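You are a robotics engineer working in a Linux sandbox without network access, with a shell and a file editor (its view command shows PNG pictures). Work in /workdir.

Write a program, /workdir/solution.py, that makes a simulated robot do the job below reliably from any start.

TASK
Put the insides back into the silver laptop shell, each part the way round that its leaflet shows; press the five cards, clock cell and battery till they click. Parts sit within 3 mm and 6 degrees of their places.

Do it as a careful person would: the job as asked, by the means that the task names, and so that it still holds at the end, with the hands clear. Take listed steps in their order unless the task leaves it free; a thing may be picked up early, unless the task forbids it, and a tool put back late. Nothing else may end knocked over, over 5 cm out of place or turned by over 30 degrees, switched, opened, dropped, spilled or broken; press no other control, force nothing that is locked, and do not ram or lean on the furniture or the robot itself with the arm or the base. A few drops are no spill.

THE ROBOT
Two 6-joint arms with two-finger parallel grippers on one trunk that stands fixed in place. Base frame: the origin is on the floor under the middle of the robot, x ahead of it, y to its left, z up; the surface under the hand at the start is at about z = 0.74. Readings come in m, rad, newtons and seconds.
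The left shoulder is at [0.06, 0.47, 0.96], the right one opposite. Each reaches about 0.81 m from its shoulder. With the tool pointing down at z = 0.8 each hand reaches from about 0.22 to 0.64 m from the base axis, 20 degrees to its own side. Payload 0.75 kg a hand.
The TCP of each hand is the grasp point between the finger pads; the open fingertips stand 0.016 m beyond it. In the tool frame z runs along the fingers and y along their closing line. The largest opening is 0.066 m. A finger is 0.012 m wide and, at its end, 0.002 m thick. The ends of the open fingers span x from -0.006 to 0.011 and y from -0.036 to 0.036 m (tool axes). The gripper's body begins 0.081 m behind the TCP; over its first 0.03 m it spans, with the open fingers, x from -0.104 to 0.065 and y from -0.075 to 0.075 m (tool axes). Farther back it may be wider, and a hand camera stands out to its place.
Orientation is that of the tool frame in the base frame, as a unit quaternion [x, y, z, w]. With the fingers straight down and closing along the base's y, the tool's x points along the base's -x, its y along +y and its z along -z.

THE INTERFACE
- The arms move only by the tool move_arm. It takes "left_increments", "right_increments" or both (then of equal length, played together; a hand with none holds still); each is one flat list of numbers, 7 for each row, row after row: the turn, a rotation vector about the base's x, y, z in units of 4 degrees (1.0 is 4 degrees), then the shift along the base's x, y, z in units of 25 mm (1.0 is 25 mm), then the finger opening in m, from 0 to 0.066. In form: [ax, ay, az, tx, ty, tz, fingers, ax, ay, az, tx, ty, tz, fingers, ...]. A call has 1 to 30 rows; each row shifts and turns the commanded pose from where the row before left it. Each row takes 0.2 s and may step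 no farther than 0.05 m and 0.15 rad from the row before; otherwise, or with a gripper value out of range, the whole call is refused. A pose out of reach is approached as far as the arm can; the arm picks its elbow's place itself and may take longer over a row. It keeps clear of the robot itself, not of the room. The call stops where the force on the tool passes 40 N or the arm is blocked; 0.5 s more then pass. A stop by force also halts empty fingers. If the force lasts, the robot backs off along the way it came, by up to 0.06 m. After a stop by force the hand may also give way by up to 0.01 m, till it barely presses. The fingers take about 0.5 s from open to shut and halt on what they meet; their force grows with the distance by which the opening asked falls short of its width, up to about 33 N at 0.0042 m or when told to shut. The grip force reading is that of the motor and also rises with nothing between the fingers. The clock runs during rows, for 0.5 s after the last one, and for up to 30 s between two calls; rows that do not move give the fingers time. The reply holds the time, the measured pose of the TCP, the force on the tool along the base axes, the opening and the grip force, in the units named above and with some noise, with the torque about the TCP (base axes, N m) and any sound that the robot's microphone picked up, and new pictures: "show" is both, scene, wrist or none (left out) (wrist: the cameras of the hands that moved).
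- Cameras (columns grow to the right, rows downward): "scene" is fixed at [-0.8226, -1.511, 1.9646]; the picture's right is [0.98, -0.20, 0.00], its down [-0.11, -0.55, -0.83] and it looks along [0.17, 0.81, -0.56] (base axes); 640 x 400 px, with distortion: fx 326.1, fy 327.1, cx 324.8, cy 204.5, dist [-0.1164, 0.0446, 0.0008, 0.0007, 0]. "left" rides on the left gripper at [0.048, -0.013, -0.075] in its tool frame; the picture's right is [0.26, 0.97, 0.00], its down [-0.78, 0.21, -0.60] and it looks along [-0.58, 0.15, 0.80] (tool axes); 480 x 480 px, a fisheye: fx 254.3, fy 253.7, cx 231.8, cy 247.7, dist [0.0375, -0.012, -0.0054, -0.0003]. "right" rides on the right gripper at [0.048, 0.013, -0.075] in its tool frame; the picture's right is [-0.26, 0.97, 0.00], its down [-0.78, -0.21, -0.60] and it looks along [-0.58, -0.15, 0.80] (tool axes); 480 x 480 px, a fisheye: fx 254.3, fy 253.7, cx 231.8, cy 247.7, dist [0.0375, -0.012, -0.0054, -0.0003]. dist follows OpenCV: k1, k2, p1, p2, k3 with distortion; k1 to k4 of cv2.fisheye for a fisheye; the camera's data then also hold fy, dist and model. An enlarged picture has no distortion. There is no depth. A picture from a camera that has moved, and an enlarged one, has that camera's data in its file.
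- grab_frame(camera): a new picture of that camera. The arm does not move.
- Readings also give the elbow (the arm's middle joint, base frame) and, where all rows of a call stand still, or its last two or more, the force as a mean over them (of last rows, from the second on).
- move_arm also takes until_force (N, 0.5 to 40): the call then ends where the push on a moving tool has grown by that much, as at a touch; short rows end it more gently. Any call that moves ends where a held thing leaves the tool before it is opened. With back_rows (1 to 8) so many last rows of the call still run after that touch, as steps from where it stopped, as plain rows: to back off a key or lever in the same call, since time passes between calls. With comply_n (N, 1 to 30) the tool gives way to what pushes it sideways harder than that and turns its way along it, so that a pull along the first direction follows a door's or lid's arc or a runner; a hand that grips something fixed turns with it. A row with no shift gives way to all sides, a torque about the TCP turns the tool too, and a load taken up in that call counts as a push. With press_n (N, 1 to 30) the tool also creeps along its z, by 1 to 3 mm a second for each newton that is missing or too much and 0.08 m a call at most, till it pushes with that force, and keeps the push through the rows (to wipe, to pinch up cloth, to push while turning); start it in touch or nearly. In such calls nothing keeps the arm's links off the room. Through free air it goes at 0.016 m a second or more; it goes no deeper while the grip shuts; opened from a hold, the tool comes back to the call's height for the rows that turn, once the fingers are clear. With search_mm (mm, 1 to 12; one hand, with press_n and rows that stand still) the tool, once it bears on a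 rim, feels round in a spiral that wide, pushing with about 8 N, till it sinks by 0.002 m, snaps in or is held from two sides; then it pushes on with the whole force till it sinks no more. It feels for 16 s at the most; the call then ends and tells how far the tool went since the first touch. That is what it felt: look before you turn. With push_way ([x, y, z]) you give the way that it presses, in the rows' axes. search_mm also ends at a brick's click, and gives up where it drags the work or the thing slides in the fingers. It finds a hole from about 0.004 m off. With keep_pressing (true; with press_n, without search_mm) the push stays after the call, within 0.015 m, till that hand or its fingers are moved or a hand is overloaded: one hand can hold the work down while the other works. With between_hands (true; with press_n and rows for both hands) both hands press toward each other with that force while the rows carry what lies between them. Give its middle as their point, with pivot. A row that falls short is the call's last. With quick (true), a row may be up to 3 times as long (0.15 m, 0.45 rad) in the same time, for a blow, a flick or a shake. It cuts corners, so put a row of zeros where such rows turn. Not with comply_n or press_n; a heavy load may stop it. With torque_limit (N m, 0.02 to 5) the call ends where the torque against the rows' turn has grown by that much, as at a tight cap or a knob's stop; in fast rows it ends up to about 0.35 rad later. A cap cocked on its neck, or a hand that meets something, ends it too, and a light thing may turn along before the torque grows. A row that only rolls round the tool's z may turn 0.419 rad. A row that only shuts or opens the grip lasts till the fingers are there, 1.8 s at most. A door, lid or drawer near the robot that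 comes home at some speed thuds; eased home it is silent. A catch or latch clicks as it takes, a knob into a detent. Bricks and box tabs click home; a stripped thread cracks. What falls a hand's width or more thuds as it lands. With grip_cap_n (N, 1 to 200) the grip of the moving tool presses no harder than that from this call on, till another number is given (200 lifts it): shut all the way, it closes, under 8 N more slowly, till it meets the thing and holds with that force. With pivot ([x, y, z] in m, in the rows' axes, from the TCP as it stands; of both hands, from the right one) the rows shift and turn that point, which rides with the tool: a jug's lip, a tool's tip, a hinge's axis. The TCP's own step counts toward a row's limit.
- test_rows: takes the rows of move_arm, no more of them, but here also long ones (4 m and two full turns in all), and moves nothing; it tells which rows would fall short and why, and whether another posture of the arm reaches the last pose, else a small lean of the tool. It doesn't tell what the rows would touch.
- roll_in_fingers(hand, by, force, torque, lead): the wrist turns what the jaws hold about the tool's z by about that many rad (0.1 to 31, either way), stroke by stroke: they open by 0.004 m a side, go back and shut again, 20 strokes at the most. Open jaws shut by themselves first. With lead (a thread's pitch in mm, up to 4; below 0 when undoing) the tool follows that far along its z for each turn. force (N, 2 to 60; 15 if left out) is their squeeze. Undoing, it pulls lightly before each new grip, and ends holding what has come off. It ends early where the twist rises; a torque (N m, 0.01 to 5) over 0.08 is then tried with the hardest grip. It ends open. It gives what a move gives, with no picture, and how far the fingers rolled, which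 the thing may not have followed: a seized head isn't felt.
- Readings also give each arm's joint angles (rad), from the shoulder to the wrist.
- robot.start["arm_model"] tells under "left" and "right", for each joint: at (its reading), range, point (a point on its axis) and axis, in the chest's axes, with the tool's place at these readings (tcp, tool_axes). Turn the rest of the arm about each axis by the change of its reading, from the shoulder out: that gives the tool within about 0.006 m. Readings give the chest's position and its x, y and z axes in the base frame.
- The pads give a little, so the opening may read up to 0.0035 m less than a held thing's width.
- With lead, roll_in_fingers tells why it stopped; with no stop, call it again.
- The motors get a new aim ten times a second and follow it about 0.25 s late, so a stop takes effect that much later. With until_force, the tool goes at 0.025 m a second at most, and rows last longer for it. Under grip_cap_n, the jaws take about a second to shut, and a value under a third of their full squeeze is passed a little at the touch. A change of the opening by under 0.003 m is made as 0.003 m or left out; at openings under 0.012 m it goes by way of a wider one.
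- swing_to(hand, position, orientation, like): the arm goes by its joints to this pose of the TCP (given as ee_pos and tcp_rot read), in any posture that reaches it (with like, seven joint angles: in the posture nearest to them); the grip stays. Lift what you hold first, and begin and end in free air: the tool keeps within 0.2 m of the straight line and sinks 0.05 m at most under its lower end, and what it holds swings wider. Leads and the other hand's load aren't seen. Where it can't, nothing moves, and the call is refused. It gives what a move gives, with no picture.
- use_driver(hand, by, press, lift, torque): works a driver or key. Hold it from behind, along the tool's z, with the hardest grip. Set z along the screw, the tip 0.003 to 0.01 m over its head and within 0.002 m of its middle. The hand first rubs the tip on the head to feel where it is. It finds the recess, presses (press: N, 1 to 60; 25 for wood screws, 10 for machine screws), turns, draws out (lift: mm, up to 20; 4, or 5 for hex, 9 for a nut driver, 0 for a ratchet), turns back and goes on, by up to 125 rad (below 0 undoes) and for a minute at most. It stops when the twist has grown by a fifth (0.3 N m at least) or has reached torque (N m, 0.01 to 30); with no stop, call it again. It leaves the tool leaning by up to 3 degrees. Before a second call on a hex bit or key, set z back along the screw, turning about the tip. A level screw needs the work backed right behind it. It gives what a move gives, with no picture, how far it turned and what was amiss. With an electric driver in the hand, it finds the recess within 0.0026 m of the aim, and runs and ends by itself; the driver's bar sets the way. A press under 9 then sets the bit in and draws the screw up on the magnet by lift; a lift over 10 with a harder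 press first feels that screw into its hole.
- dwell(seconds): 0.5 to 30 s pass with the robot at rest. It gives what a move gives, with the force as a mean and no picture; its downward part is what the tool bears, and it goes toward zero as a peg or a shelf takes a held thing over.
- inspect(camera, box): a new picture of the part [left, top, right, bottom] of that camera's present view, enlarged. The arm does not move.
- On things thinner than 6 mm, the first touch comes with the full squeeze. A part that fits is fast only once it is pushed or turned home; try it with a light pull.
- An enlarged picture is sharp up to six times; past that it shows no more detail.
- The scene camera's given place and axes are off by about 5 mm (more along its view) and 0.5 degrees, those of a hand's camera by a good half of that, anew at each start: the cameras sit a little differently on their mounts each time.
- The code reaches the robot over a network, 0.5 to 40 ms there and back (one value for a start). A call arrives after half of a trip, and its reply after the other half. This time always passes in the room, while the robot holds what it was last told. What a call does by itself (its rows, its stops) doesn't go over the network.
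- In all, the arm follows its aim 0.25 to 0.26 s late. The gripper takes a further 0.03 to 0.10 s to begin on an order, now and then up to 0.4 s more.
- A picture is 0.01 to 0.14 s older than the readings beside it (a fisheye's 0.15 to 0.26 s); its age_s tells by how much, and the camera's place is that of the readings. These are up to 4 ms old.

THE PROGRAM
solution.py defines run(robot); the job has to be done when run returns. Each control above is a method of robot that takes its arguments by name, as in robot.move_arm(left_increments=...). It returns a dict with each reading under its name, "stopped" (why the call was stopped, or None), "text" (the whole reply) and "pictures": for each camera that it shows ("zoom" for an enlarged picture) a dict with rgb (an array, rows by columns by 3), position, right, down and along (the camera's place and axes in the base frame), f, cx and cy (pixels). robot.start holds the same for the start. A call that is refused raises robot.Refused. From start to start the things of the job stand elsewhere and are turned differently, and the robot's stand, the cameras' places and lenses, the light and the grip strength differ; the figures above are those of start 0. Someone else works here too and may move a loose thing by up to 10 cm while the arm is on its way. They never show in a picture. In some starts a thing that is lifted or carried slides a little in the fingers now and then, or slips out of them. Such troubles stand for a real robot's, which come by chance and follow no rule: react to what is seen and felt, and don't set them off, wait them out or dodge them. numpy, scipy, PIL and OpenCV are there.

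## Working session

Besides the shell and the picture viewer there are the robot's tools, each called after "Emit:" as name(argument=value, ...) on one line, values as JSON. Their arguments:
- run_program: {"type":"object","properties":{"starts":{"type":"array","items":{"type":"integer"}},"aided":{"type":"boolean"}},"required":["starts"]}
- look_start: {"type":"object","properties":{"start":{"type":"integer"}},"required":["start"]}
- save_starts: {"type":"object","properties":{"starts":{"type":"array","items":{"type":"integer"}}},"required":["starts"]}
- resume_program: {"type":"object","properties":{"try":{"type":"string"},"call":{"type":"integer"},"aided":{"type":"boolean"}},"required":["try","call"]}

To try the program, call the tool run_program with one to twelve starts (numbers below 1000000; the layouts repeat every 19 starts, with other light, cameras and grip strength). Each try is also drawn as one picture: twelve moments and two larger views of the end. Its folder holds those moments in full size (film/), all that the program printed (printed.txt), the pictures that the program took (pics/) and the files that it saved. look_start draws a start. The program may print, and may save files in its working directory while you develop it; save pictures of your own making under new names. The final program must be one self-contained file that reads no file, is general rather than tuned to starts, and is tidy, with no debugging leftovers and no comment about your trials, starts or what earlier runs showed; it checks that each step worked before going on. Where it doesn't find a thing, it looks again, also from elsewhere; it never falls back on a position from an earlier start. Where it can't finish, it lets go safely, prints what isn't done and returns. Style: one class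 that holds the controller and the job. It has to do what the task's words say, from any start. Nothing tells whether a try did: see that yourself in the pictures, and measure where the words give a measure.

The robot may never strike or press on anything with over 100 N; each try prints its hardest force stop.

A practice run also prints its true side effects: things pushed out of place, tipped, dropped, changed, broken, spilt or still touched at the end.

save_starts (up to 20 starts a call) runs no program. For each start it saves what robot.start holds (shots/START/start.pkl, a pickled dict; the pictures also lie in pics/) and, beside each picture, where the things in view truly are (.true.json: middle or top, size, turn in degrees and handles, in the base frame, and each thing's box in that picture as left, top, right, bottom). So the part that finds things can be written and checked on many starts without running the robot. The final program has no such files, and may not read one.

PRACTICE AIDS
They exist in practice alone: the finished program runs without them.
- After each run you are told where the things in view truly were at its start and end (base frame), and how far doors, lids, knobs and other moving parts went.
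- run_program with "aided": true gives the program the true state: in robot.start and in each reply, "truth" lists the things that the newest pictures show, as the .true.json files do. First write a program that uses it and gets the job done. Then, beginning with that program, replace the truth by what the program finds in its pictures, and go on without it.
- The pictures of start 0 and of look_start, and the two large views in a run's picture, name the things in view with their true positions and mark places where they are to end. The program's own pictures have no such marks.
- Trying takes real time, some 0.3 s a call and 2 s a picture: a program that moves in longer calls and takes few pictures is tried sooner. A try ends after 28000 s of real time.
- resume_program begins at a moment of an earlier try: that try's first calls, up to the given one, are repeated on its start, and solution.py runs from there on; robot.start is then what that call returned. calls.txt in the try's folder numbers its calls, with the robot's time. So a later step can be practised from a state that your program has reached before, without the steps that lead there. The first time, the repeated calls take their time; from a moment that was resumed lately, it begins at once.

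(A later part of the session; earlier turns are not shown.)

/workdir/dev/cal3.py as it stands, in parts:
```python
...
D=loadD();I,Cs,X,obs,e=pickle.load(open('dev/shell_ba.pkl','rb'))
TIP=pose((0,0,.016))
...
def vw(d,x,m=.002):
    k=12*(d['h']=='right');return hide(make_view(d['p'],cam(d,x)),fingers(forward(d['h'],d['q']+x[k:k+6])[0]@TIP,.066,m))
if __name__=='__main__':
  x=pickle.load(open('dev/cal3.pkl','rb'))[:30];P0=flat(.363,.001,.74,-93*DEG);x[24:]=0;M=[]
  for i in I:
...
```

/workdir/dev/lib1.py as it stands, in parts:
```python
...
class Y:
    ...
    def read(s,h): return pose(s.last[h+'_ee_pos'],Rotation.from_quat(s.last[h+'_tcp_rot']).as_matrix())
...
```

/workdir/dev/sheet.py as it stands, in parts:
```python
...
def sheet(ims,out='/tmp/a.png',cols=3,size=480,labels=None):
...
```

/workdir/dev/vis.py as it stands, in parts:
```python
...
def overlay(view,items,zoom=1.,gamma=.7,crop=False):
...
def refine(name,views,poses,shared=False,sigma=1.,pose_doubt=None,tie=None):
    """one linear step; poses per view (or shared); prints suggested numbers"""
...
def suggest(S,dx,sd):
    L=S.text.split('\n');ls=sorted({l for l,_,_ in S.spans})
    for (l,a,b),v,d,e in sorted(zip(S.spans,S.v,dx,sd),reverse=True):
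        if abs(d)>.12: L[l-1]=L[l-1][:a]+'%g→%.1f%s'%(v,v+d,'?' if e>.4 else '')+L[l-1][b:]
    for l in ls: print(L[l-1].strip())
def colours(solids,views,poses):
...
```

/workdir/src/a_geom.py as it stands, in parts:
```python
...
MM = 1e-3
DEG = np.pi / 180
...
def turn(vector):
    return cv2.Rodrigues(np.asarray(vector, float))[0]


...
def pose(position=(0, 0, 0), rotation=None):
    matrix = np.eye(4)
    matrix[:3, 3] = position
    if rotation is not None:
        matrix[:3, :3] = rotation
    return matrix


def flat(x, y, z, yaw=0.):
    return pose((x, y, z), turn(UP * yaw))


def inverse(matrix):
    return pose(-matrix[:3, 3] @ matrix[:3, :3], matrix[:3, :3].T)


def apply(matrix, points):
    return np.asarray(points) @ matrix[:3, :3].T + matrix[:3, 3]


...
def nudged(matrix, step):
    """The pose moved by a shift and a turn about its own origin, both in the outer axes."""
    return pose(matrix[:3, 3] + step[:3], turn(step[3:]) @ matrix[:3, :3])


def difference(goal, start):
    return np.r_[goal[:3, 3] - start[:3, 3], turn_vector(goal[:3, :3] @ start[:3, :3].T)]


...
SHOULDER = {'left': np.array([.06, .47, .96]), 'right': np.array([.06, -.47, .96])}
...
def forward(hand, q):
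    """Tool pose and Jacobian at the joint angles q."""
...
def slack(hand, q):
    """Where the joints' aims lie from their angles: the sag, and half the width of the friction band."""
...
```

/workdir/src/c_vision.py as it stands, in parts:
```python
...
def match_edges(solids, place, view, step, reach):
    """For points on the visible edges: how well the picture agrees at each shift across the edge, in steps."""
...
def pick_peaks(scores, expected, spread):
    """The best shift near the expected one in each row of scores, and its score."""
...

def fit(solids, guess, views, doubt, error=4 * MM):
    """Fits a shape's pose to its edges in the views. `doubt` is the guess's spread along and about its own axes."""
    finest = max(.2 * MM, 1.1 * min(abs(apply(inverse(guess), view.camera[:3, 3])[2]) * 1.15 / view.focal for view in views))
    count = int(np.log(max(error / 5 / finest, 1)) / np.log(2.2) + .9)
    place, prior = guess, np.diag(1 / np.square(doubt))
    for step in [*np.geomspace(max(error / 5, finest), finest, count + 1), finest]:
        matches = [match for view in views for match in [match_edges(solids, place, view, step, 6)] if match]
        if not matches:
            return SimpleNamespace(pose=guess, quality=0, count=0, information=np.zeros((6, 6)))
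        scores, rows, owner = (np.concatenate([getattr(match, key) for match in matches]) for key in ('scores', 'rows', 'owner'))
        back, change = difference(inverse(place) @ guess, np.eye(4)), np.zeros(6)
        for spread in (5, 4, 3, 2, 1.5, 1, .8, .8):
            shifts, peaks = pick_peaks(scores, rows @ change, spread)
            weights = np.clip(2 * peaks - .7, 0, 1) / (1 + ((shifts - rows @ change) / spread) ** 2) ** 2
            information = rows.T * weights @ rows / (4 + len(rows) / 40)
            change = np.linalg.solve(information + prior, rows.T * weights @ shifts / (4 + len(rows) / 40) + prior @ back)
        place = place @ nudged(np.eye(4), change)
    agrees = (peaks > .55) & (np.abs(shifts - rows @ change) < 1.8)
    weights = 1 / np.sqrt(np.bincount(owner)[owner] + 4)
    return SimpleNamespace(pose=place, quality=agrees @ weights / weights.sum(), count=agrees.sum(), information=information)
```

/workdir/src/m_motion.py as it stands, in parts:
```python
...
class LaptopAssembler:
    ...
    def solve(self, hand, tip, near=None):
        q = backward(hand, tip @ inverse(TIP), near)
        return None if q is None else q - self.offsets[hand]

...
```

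```bash
cd /workdir; python3 - <<'E'
s=open('src/c_vision.py').read()
a=s.index("def fit(")
s=s[:a]+'''def best_slide(scores, rows, doubt):
    """The shift and turn in the plane, out of a lattice of them, that brings the most edges into agreement."""
    reach = scores.shape[1] // 2
    span = np.minimum(reach / np.maximum(np.percentile(np.abs(rows), 90, axis=0), 1e-9), 2.5 * doubt)
    lattice = np.mgrid[-1:1:13j, -1:1:13j, 0:1, 0:1, 0:1, -1:1:9j].reshape(6, -1).T * span
    shifts = np.clip(np.rint(lattice @ rows.T).astype(int), -reach - 1, reach + 1)
    gains = np.pad(np.maximum(scores, 0) ** 3, ((0, 0), (1, 1)))
    return lattice[np.argmax(gains[np.arange(len(rows)), shifts + reach + 1].sum(1) - np.square(lattice / doubt).sum(1) / 2)]


def fit(solids, guess, views, doubt, error=4 * MM):
    """Fits a shape's pose to its edges in the views. `doubt` is the guess's spread along and about its own axes."""
    finest = max(.2 * MM, min(1.25 * apply(inverse(guess), view.camera[:3, 3])[2] / view.focal for view in views))
    coarsest = max(error / 8, finest)
    steps = np.geomspace(coarsest, finest, int(np.log(coarsest / finest) / np.log(2.2) + 1.9))
    place, prior = guess, np.diag(1 / np.square(doubt))
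    for stage, step in enumerate([coarsest, *steps[1:], finest]):
        matches = [match for view in views for match in [match_edges(solids, place, view, step, 6 if stage else 10)] if match]
        if not matches:
            return SimpleNamespace(pose=guess, quality=0, count=0, information=np.zeros((6, 6)))
        scores, rows, owner = (np.concatenate([getattr(match, key) for match in matches]) for key in ('scores', 'rows', 'owner'))
        back = difference(inverse(place) @ guess, np.eye(4))
        change = np.zeros(6) if stage else best_slide(scores, rows, np.array(doubt))
        for spread in (3, 3, 2, 2, 1.5, 1, .8, .8):
            shifts, peaks = pick_peaks(scores, rows @ change, spread)
            weights = np.clip(2 * peaks - .7, 0, 1) / (1 + ((shifts - rows @ change) / spread) ** 2) ** 2 / (2 + len(rows) / 100)
            information = rows.T * weights @ rows
            change = np.linalg.solve(information + prior, rows.T * weights @ shifts + prior @ back)
        place = place @ nudged(np.eye(4), change)
    agrees = (peaks > .55) & (np.abs(shifts - rows @ change) < 1.8)
    weights = 1 / np.sqrt(np.bincount(owner)[owner] + 4)
    return SimpleNamespace(pose=place, quality=agrees @ weights / weights.sum(), count=agrees.sum(), information=information)
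'''
open('src/c_vision.py','w').write(s)
E
time python3 dev/cal3.py; sed -i 's/P0=flat(.363,.001,.74,-93\*DEG)/P0=flat(.3585,.0015,.74,-92.6*DEG)/' dev/cal3.py; python3 dev/cal3.py
```

```text
0.90/192 0.49/202 0.83/261 0.83/245 0.95/95 0.87/203 0.93/167 0.88/242 0.87/139 0.87/130 0.79/193 0.85/233 0.92/296 0.79/302 0.80/375 0.79/335 0.88/204 0.89/224 0.85/285 0.89/330 0.90/284 0.88/293 0.79/298 0.80/321 0.78/260 0.81/299 0.76/403 0.77/345 0.84/181 0.82/190 0.83/370 0.82/253 0.91/295 0.91/306 0.86/406 0.89/383 0.91/280 0.88/307 0.81/340 0.88/394 0.96/159 0.91/205 0.89/246 0.89/269 0.90/251 0.90/215 0.90/292 0.82/348 
[ 0.76 -0.03 -0.05 -1.44  2.47 -0.71] [-2.42 -4.28  0.54 -3.47  1.78  0.43]
[ 1.42  0.18 -0.19 -2.5   0.29  2.35] [-0.85 -0.01 -1.6   2.8  12.8   0.31]
[-4.8   0.6   0.29  0.04 -0.11  7.79]
[0.62 1.26 1.25 0.65 0.97 5.08 0.21 0.3  0.29 1.15 1.02 4.99 0.61 1.39 1.45 0.66 1.13 5.1  0.21 0.31 0.32 1.2  1.12 4.98 0.24 0.29 0.48 0.2  0.24 0.53]
[0.5  0.37 0.39 3.92 2.6  2.02] [0.28 0.27 0.4  5.85 5.47 2.74] [ 2.8   1.18  1.12 11.86  8.68  6.88]
0.95/201 0.87/274 0.82/264 0.85/250 0.97/93 0.88/206 0.93/169 0.88/247 0.86/139 0.88/132 0.80/193 0.85/238 0.89/294 0.80/308 0.80/373 0.79/342 0.87/202 0.91/227 0.84/283 0.89/333 0.90/277 0.87/290 0.80/301 0.82/333 0.78/261 0.78/290 0.76/408 0.77/342 0.82/176 0.87/204 0.85/372 0.82/257 0.91/290 0.93/309 0.84/403 0.90/392 0.92/287 0.88/309 0.81/330 0.88/399 0.94/157 0.92/203 0.90/255 0.89/268 0.91/252 0.91/218 0.91/295 0.85/360 
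[ 0.77 -0.03 -0.05 -1.45  2.47 -0.69] [-2.5  -4.29  0.52 -3.5   2.05  0.43]
[ 1.42  0.17 -0.18 -2.5   0.27  2.35] [-0.82  0.04 -1.63  3.1  12.43  0.32]
[-0.25  0.08  0.31  0.04 -0.12  0.73]
[0.61 1.25 1.2  0.63 0.95 5.08 0.2  0.3  0.29 1.12 1.01 4.99 0.6  1.35 1.38 0.66 1.1  5.1  0.2  0.31 0.31 1.18 1.08 4.98 0.23 0.28 0.48 0.2  0.24 0.51]
[0.28 0.37 0.37 3.59 2.78 2.  ] [0.28 0.28 0.4  6.13 5.37 2.75] [ 0.7   1.16  1.17 12.46  8.8   6.81]
real	0m6.832s
user	0m11.127s
sys	0m0.124s
```

```bash
cd /workdir; cat > dev/r_part.py <<'E'
import sys;A=sys.argv[1:];__name__='x'
exec(open('dev/cal3.py').read())
x=pickle.load(open('dev/cal3.pkl','rb'))
IDX=dict(battery=0,speaker=40,speaker2=100,pipe=44,hinge=60,caddy=64,blower=72,reader=76,chip=80,port=84,drive=88,memory=92,memory2=140,jack=96,storage=128,cell=132,modem=144,radio=148,board=28)
ims=[]
for key in A:
    n=key.rstrip('2');ids=list(range(IDX[key],IDX[key]+4)) if n!='board' else [*range(28,40),*range(48,60)]
    t=D[ids[0]]['t'];V=[vw(D[i],x) for i in ids];P=flat(*t['centre'][:2],t['foot_top_z'][0]+.0003,t['yaw']*DEG);dt=[.01,.01,.0005,.005,.005,.1]
    if n=='pipe': P=flat(*t['centre'][:2],.738,t['yaw']*DEG)@pose((0,0,0),turn([0,7*DEG,0]));dt=[.01,.01,.003,.05,.05,.1]
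    r=fit(SHAPES[n],P,V,dt,.008);print('==',key,'%.2f'%r.quality,r.count,difference(inverse(P)@r.pose,np.eye(4))*1e3,t['size'],t['foot_top_z'])
    S,dx,sd,Ps=refine(n,V,[r.pose]*len(V),pose_doubt=[.0003]*3+[.003]*3);suggest(S,dx,sd);colours(SHAPES[n],V,Ps)
    ims+=[overlay(V[k],[(SHAPES[n],Ps[k])],crop=n!='board') for k in((0,2) if n!='board' else (2,6,10,14,18,22))]
sheet(ims,cols=4 if len(ims)!=6 else 3,size=480 if len(ims)!=6 else 600)
E
python3 dev/r_part.py chip memory storage modem radio cell
```

```text
== chip 0.40 1348 [-0.34  3.6   0.81  0.37 -0.1  12.43] [0.035, 0.035, 0.004] [0.753, 0.757]
box(0→0.1, 0→-0.2, 35→34.7, 35→34.7, 0→1.0, 2→2.4, 'green') + box(0, 0→-0.2, 12.5, 11, 2→1.8, 3→2.7, 'grey') + box(-1, 14→13.8, 16→15.8, 5→4.9, 2, 2→2.6, 'black')
+ box(-4→-3.9, -15.2, 3, 3, 2, 2→2.5, 'white') + prism([(-17→-16.6?, 17→16.5?), (-17→-16.8?, 13→14.1?), (-13→-14.1?, 17→16.8?)], 2, 2→2.6, 'gold')),
   ('black', 'top') [48 63 50] [46 62];   ('gold', 'top') [77 98 51] [ 64 113];   ('green', 'side') [76 54 52] [49 72];   ('green', 'top') [47 81 46] [54 65];   ('grey', 'side') [57 74 52] [57 65];   ('grey', 'top') [67 67 63] [ 11 120];   ('white', 'top') [148 143 129] [124 174];
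== memory 0.68 2049 [-2.44 -2.48  0.63  0.16  0.3   7.63] [0.03, 0.068, 0.003] [0.753, 0.756]
box(0, 0, 30→29.8, 68→67.8, 0→-0.1, 1.4→1.3, 'green') + box(-13.3, 0, 3, 63, 1.4, 1.4→1.5, 'gold')
+ join(box(3, j * y, 14→13.6, 12→11.8, 1.4→1.3, 3→2.7, 'black') for y in (8.1, 24.3→23.9) for j in SIDES) + box(4, 0, 9.3→9.1, 35→34.2, 3, 3→2.8, 'white')),
   ('black', 'side') [24 35 24] [19 38];   ('black', 'top') [50 53 48] [40 67];   ('gold', 'top') [139 127  61] [103 120];   ('green', 'side') [68 61 50] [45 61];   ('green', 'top') [ 61 105  68] [73 81];   ('white', 'top') [183 184 172] [158 202];
== storage 0.76 2166 [-4.65  3.24  0.67 -0.99  1.25  4.62] [0.05] [0.753, 0.756]
box(0, 0, 22→21.9, 42, 0→-0.3, 1.4→1.1, 'black') + box(-9.3, 0, 3, 37, 1.4, 1.4→1.2, 'gold')
+ box(2, 0, 14, 36→35.7, 1.4→1.1, 3→2.7, 'black') + box(2, 0, 10.3→10.1, 33.5→33.1, 3, 3, 'white')),
   ('black', 'side') [25 19 17] [12 35];   ('black', 'top') [45 46 42] [41 47];   ('gold', 'top') [125 101  48] [ 78 108];   ('white', 'top') [175 175 164] [162 178];
== modem 0.80 2445 [ 1.82  3.8   0.37  0.35 -0.02  7.22] [0.036] [0.753, 0.756]
box(0, 0, 26, 22, 0, 1.4, 'red') + box(-11.3, 0, 3, 17→16.8, 1.4, 1.4, 'gold')
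+ box(2, 0, 18, 16, 1.4→1.3, 3→2.8, 'black') + box(2, 0, 14.3→14.1, 13.2, 3, 3→3.1, 'white')),
   ('black', 'side') [25 14 12] [14 20];   ('black', 'top') [49 50 47] [40 53];   ('gold', 'top') [152 115  55] [ 77 123];   ('red', 'side') [78 34 33] [43 54];   ('red', 'top') [119  52  47] [64 81];   ('white', 'top') [182 183 173] [159 190];
== radio 0.84 2567 [-1.94 -4.25  0.8  -1.4  -0.12  7.41] [0.04] [0.753, 0.756]
box(0, 0, 30→29.9, 27, 0, 1.4, 'green') + box(-13.3, 0, 3, 22→21.8, 1.4, 1.4, 'gold') + box(2, 0, 22→21.7, 21→20.7, 1.4, 3, 'metal')),
   ('gold', 'top') [157 136  65] [ 85 126];   ('green', 'side') [54 53 40] [38 60];   ('green', 'top') [55 94 62] [65 74];   ('metal', 'side') [49 64 46] [49 57];   ('metal', 'top') [176 176 167] [165 181];
== cell 0.60 435 [-2.35  4.26  0.41  0.37 -0.47  0.92] [0.03] [0.753, 0.756]
'cell': disc(0, 0, 20, 0→-1.5?, 3.2→3.3?, 'metal'),
   ('metal', 'side') [130  90  90] [ 85 107];   ('metal', 'top') [121 121 110] [ 67 173];
```

View /tmp/a.png

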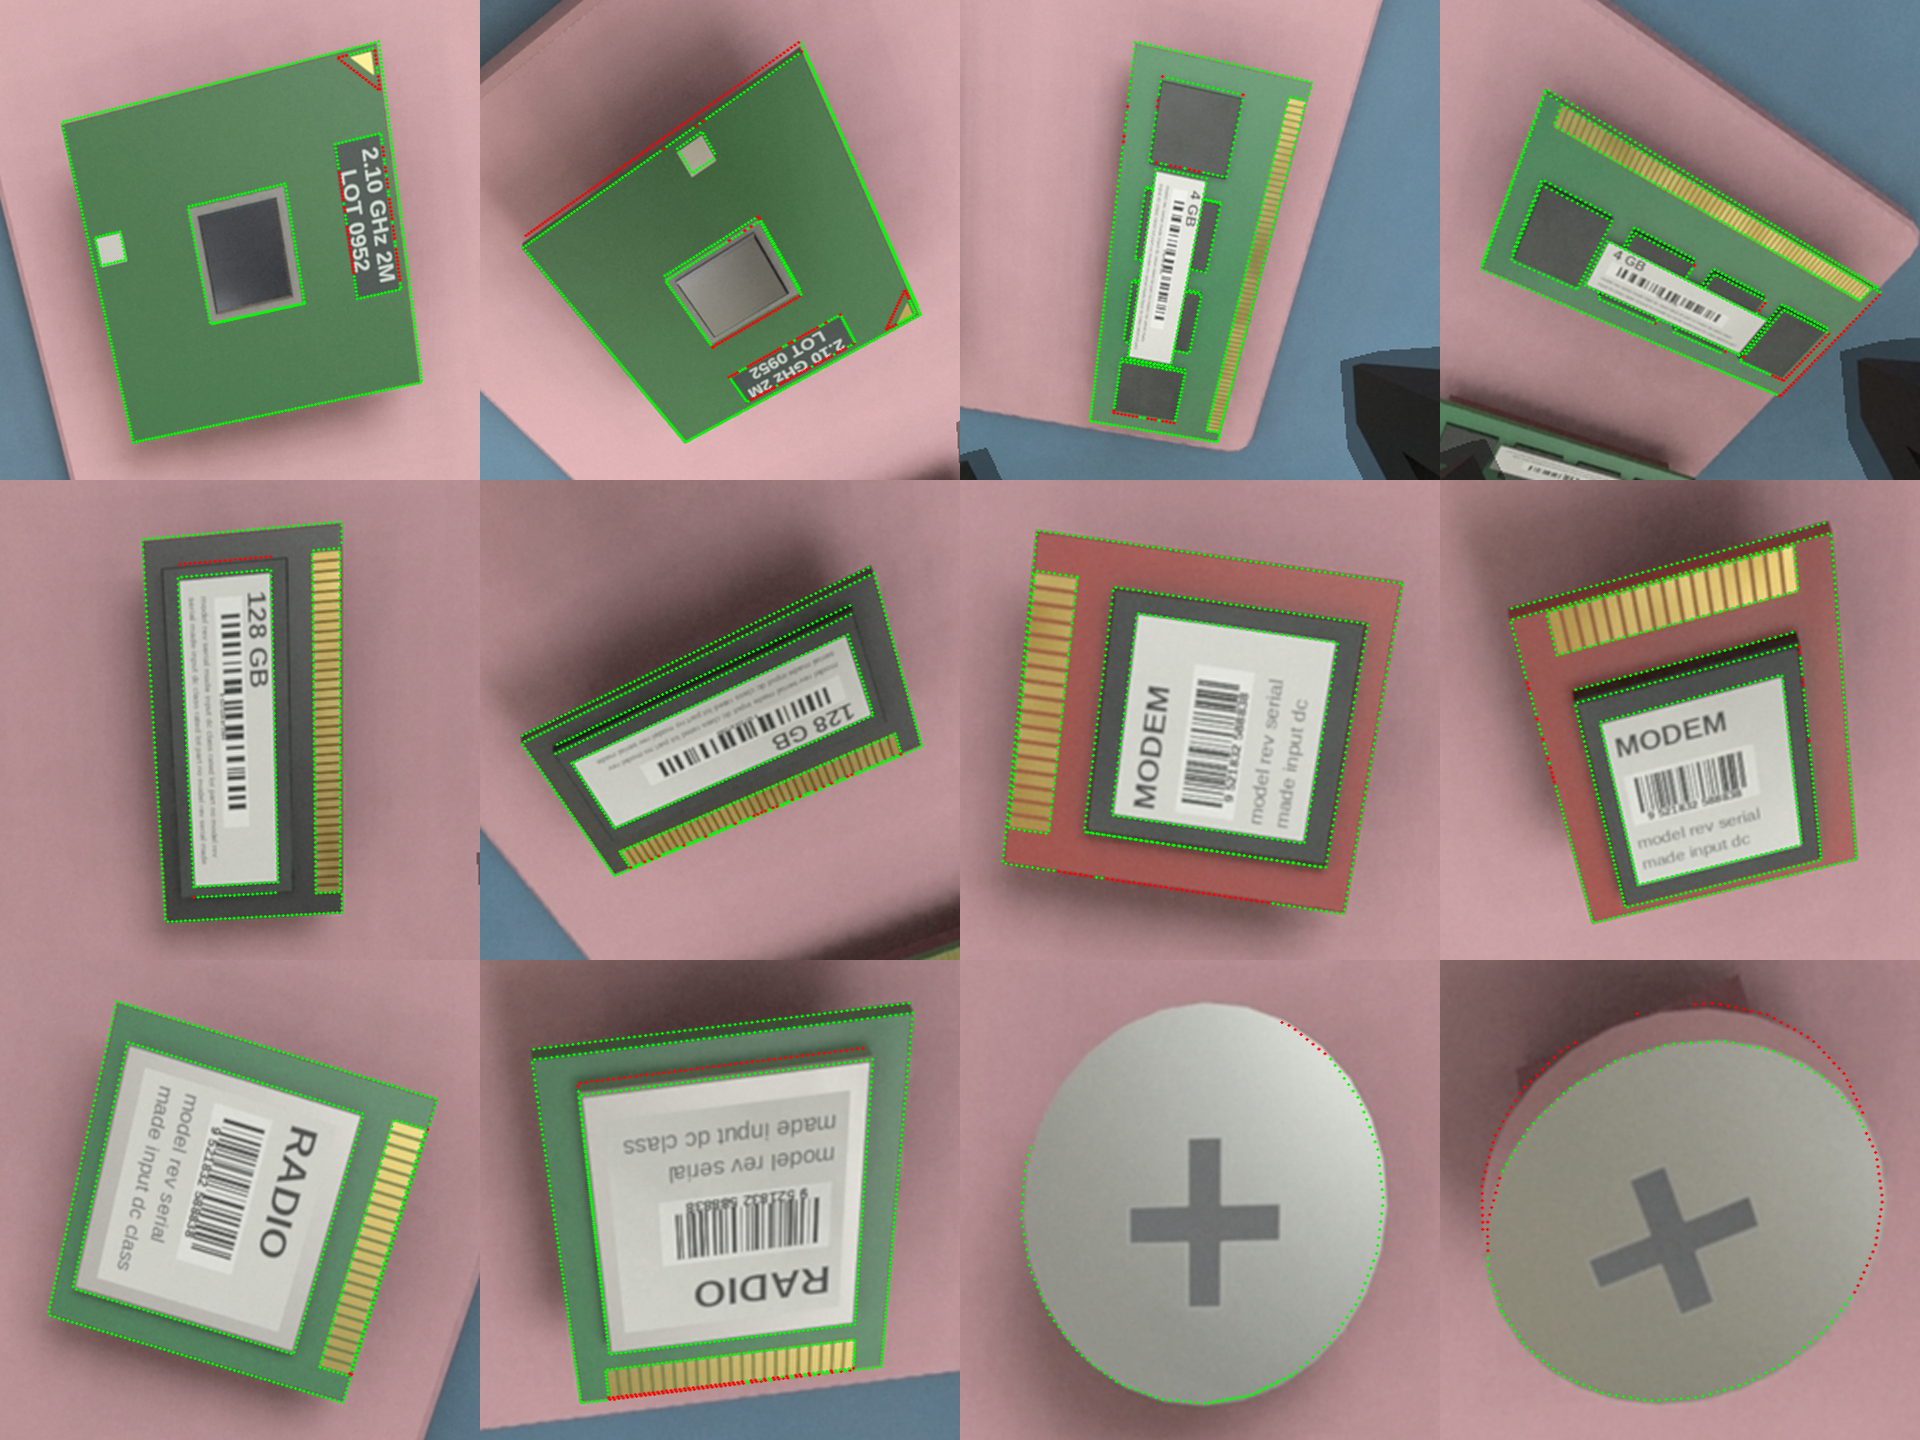

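```bash
cd /workdir; python3 dev/r_part.py blower reader port jack speaker hinge caddy drive battery pipe | cut -c1-400
```

```text
== blower 0.83 2482 [-7.41 -4.47  0.02  0.3  -1.25  9.25] [0.06, 0.06, 0.01] [0.74, 0.75]
box(0, 0, 60, 60, 0→-0.8?, 10→10.1, 'black', 4→4.8) + disc(-2, 0, 17→17.3, 10, 10→9.8, 'white') + box(-27, 0, 5, 50→50.4, 10, 10, 'yellow')),
   ('black', 'side') [28 42 50] [39 41];   ('black', 'top') [36 37 34] [29 56];   ('white', 'top') [208 213 205] [184 230];   ('yellow', 'top') [215 179  60] [133 178];
== reader 0.78 2284 [-0.73 -0.26  0.56  0.05 -0.93 10.79] [0.06, 0.042, 0.008] [0.74, 0.748]
box(0, 0→0.2?, 60, 42→41.9, 0, 1.6→1.4, 'green') + box(0, -4, 54→53.8, 33→32.7, 1.6→1.3, 8, 'metal') + box(12, 17→16.7?, 22, 5→4.7, 1.6, 5→4.5, 'cream')
+ join(box(x, -4, 5→4.7, 14→13.7, 8, 8→8.3, 'black') for x in (-16, 0, 16))),
   ('black', 'top') [52 52 50] [43 60];   ('cream', 'side') [99 99 78] [ 63 144];   ('cream', 'top') [183 178 150] [155 186];   ('green', 'side') [23 53 44] [34 46];   ('green', 'top') [50 89 59] [59 76];   ('metal', 'side') [60 80 61] [60 73];   ('metal', 'top') [171 167 153] [148 192];
== port 0.47 1514 [ 2.62  2.44  0.63  0.67 -1.53  2.19] [0.026, 0.042, 0.008] [0.74, 0.748]
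box(0, 0, 26, 42, 0→0.2, 1.6, 'green') + box(-9, 0, 4, 16, 1.6, 5→4.2, 'cream')
+ join(box(5, j * 10, 15, 14, 1.6→1.4, 8→8.3, 'metal') for j in SIDES)),
   ('cream', 'side') [77 82 63] [68 96];   ('cream', 'top') [196 189 157] [161 189];   ('green', 'side') [32 57 56] [39 53];   ('green', 'top') [58 92 62] [64 78];   ('metal', 'side') [62 77 61] [12 80];   ('metal', 'top') [183 178 163] [144 191];
== jack 0.54 538 [ 0.28 -2.89  0.42  0.65  0.81  3.83] [0.012, 0.016, 0.015] [0.74, 0.755]
'jack': box(0, 0, 12→11.7, 16, 0→0.3?, 15→14.8, 'yellow') + box(0, -5, 9→8.9, 4→3.8, 15, 15→15.4, 'black'),
   ('black', 'top') [47 47 45] [40 63];   ('yellow', 'side') [84 76 47] [54 89];   ('yellow', 'top') [211 170  52] [126 161];
== speaker 0.41 926 [ 4.44  6.45  0.   -0.54 -1.07  1.65] [0.024, 0.038, 0.012] [0.74, 0.752]
'speaker': box(0, 0, 24, 38, 0→0.4, 12→11.6, 'black', 3→3.2) + oval(0, 0→-0.1?, 9.5, 19.5→19.7, 12, 12→12.6, 'metal'),
   ('black', 'side') [19 23 24] [18 25];   ('black', 'top') [37 37 32] [31 39];   ('metal', 'top') [155 150 113] [132 144];
== hinge 0.44 854 [ 6.04 -6.19  0.95  0.57  0.51 -6.24] [0.034, 0.038, 0.052] [0.74, 0.792]
box(0→-0.2?, 0, 34→33.9, 38→37.8, 0→0.6?, 2→2.6?, 'metal', 3) + join(disc(-10→-10.2?, j * 12, 5, 2, 2→2.4?, 'black') for j in SIDES)
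+ box(11→11.4?, 0→0.2, 6, 12→11.9, 2→1.7?, 52→51.1, 'steel')),
   ('black', 'top') [29 43 50] [39 55];   ('metal', 'side') [46 69 82] [51 76];   ('metal', 'top') [142 137 104] [122 144];   ('steel', 'side') [61 75 84] [58 90];   ('steel', 'top') [107 109  97] [100 117];
== caddy 0.86 2847 [-0.41 -8.44 -0.01 -0.21 -0.61  3.24] [0.07, 0.1, 0.01] [0.74, 0.749]
box(0, 0→-0.5?, 70→70.9, 100→99.6?, 0→0.7?, 9.5, 'black') + box(0, -2.2→-2.1?, 68→69.1, 95→95.2, 9.5, 9.5→9.3, 'metal') + box(0, 48→48.1?, 36→35.7?, 3.5→3.1, 9.5, 9.5→8.9?, 'gold')
+ disc(0, 31, 16→15.7, 9.5, 9.5, 'black') + disc(0, 31, 13→12.8, 9.5, 9.5, 'metal') + box(0, -12, 56, 58, 9.5, 9.5→9.3, 'white')),
   ('black', 'side') [20 30 36] [29 29];   ('black', 'top') [ 97 108  99] [ 67 160];   ('gold', 'top') [121  96  42] [ 78 109];   ('metal', 'top') [182 179 162] [140 207];   ('white', 'top') [228 234 223] [208 237];
== drive 0.79 2301 [ 0.14 -1.06  0.36 -1.21 -1.17 16.48] [0.129, 0.128, 0.014] [0.74, 0.753]
box(-1.5→-0.7?, 0, 126→125.7, 126→125.3, 0, 13→13.2, 'steel') + box(63→63.5?, 0, 3→2.7, 128→127.6?, 0→-1.0?, 13.5→13.8?, 'black')
+ box(-1.5→-2.8?, 0, 62, 46, 13, 13→13.4, 'white')),
   ('black', 'side') [23 35 42] [33 34];   ('black', 'top') [37 40 39] [33 64];   ('steel', 'side') [57 72 83] [71 71];   ('steel', 'top') [158 164 159] [149 195];   ('white', 'top') [230 231 220] [195 242];
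== battery 0.44 990 [-3.76 -5.12  0.01  0.45  0.21  9.06] [0.204, 0.044, 0.018] [0.74, 0.758]
box(0→2.4?, 0→1.4?, 204→203.1?, 44→43.0, 0→0.2?, 18→17.0?, 'black', 3→3.3?) + box(-25→-28.0?, 6→2.3?, 100→98.5?, 28→28.6, 18, 18→17.6?, 'white') + box(50→50.5?, -19→-16.8?, 24→23.9?, 5→5.4?, 18, 18→19.2?, 'yellow')),
   ('black', 'side') [34 52 62] [21 71];   ('black', 'top') [43 45 42] [37 49];   ('white', 'top') [177 182 175] [171 200];   ('yellow', 'top') [96 78 40] [62 80];
== pipe 0.56 1493 [ -5.33  -6.69  -1.91   5.64 -35.01   9.04] [0.136, 0.066, 0.016] [0.729, 0.763]
box(-61→-59.4?, -1→-0.7?, 18→15.4, 61, 0→0.9?, 10→11.4?, 'copper') + box(58→57.2?, 0→0.2?, 27→27.8, 28, 8→7.8?, 10→10.3?, 'copper') + box(58→57.0?, 0→-0.2?, 14→14.2, 68→67.6?, 10→9.2?, 11.5→11.0?, 'grey')
+ join(bar(start, end, 8→7.7, 11→10.7?, 15→14.6?, 'copper') for start, end in (
((-62→-60.0?, -32→-30.6?), (-62→-60.2?, 22)), ((-62→-62.3?, 22→22.2?), (-51, 28→27.9?)), ((-51, 28→28.5?), (1, 28→28.3)), ((1→0.7?, 28→27.5?), (11→10.8?, 22→21.8?)),
((11→10.5?, 22→21.6?), (26→24.8?, 5→4.0?)), ((26→25.7?, 5→4.4?), (35→34.8?, 0→-0.4?)), ((35, 0→0.2?), (72→71.5?, 0→0.3?))))),
   ('copper', 'side') [115  70  41] [ 40 127];   ('copper', 'top') [150  94  53] [ 69 126];   ('grey', 'side') [72 83 67] [74 74];   ('grey', 'top') [148 157 154] [131 169];
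```

View /tmp/a.png

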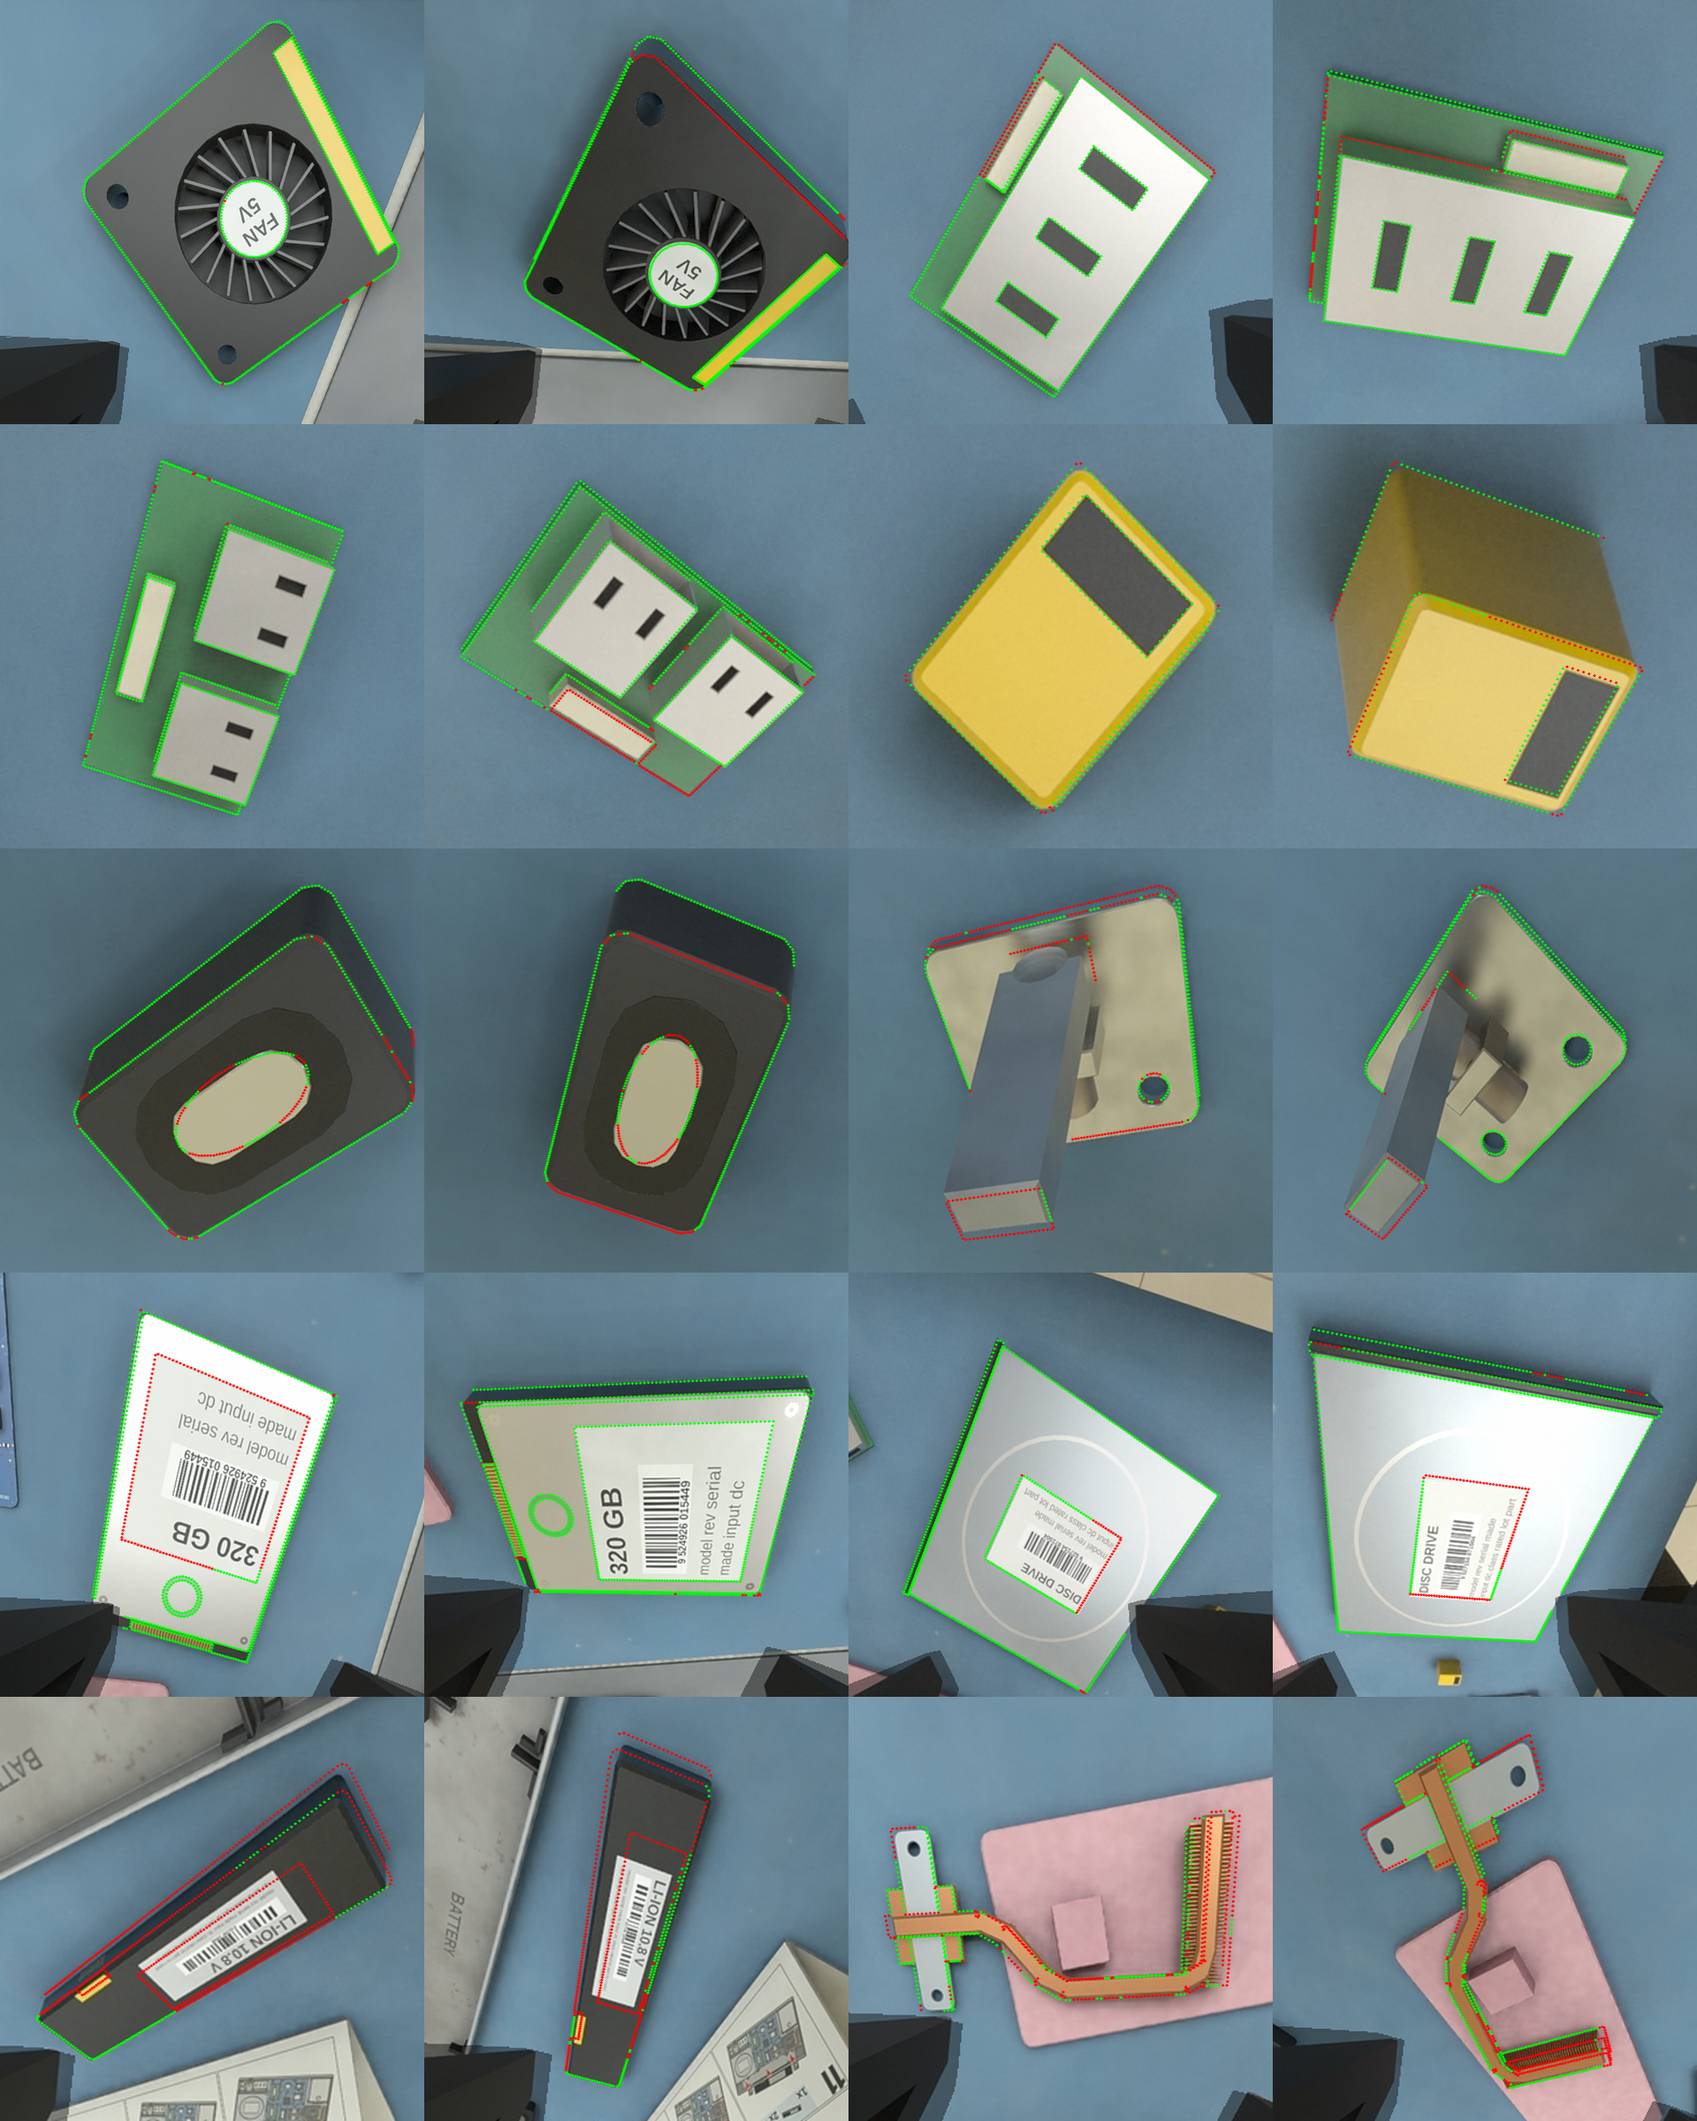

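```bash
cd /workdir; cat > /tmp/cal4.py <<'E'
__name__='x'
exec(open('dev/cal3.py').read())
x0=pickle.load(open('dev/cal3.pkl','rb'));P0=flat(.3585,.0015,.74,-92.6*DEG);M=[]
for i in I:
    v=vw(D[i],x0);r=fit(SHAPES['shell'],P0,[v],[.01,.01,.01,.03,.03,.03],.003);M.append((D[i],inverse(r.pose)@v.camera,r))
def run(base,sag):
  def cam2(d,x):
    k=12*(d['h']=='right');j=30+6*(d['h']=='right');B=pose(SHOULDER[d['h']]);q=d['q']+x[k:k+6];s=slack(d['h'],d['q'])[0]
    q=q+np.r_[0,s[1]*x[42],s[2]*x[43],0,s[4]*x[44],0]
    return nudged(B,x[j:j+6])@inverse(B)@forward(d['h'],q)[0]@TIP@nudged(d['E'],x[k+6:k+12])
  def res(x,w=True):
    r=[]
    for d,Cm,f in M:
        dd=difference(inverse(Cm@inverse(cam2(d,x))@nudged(P0,x[24:30])),np.eye(4))
        c=apply(inverse(f.pose),d['P']);G=np.eye(6);G[:3,3:]=np.cross(c,np.eye(3))
        cov=G@np.linalg.inv(f.information+1e-3*np.eye(6))@G.T+np.diag(np.square([.00015]*3+[.001]*3))
        r.append(np.linalg.solve(np.linalg.cholesky(cov),G@dd) if w else G@dd)
    if not w: return np.array(r)
    return np.r_[np.ravel(r),x[:24]/np.tile([.02,.01,.01,.04,.04,.04,.003,.003,.003,.005,.005,.005],2),x[27:29]/.0002,x[26]/.002,x[30:42]/np.tile(base,2),x[42:]/sag]
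  r=least_squares(res,np.r_[x0,np.zeros(15)],loss='soft_l1',x_scale=.001);x=r.x
  print('cost',r.cost,(res(x,0)*1e3).std(0));print(np.degrees(x[:6]),x[6:12]*1e3,np.degrees(x[12:18]),x[18:24]*1e3);print(x[24:42]*1e3,x[42:])
run([1e-5]*6,1e-3);run([.005]*3+[1e-5]*3,1e-3);run([.005]*3+[.01]*3,1e-3);run([1e-5]*6,1.)
E
time python3 /tmp/cal4.py
```

```text
cost 126.16481551278108 [0.28 0.36 0.37 3.45 2.83 1.96]
[ 0.77 -0.05 -0.04 -1.44  2.48 -0.7 ] [-2.47 -4.32  0.53 -3.81  1.86  0.51] [ 1.42  0.15 -0.19 -2.5   0.29  2.35] [-0.86 -0.01 -1.57  2.83 12.79  0.26]
[-0.23  0.17  0.47  0.05 -0.16  0.77  0.   -0.   -0.   -0.    0.    0.   -0.    0.    0.    0.    0.    0.  ] [ 0.  0. -0.]
cost 116.95946547740115 [0.29 0.33 0.37 3.47 2.76 1.86]
[ 0.65 -0.11  0.06 -1.43  2.47 -0.62] [-2.31 -4.25  0.62 -3.23  1.59  0.31] [ 1.13  0.14 -0.06 -2.52  0.24  2.28] [-0.6  -0.14 -1.36  1.98 11.84  0.26]
[-0.   -0.99  0.02  0.01 -0.11 -2.72  1.68 -1.05 -0.35 -0.   -0.    0.   -1.68  1.05  0.21  0.    0.    0.  ] [0. 0. 0.]
cost 103.57222749694981 [0.29 0.28 0.36 3.22 2.83 1.86]
[ 0.49  0.17  0.01 -1.44  2.45 -0.61] [-2.46 -4.27  0.44 -3.33  2.66  0.29] [ 0.92 -0.51  0.1  -2.59  0.27  2.32] [-0.34 -0.01 -0.86  3.67  9.86  0.41]
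[-0.37 -1.63  0.    0.   -0.   -3.48  1.41 -1.09 -0.59 -3.74 -2.79  2.02 -1.41  1.09  0.59 -5.98  8.57  3.29] [0. 0. 0.]
cost 118.55797082195167 [0.27 0.34 0.35 3.5  3.   2.  ]
[ 0.81  0.29  0.01 -1.43  2.53 -0.67] [-2.37 -4.31  0.51 -3.73  1.47  0.41] [ 1.38  0.48 -0.12 -2.51  0.33  2.31] [-0.76 -0.06 -1.57  2.49 12.22  0.32]
[ 0.24  0.16 -0.65  0.03 -0.14  0.82  0.   -0.   -0.   -0.   -0.    0.   -0.    0.    0.    0.    0.    0.  ] [ 0.07  0.54 -0.33]
real	0m19.742s
user	0m24.092s
sys	0m0.122s
```

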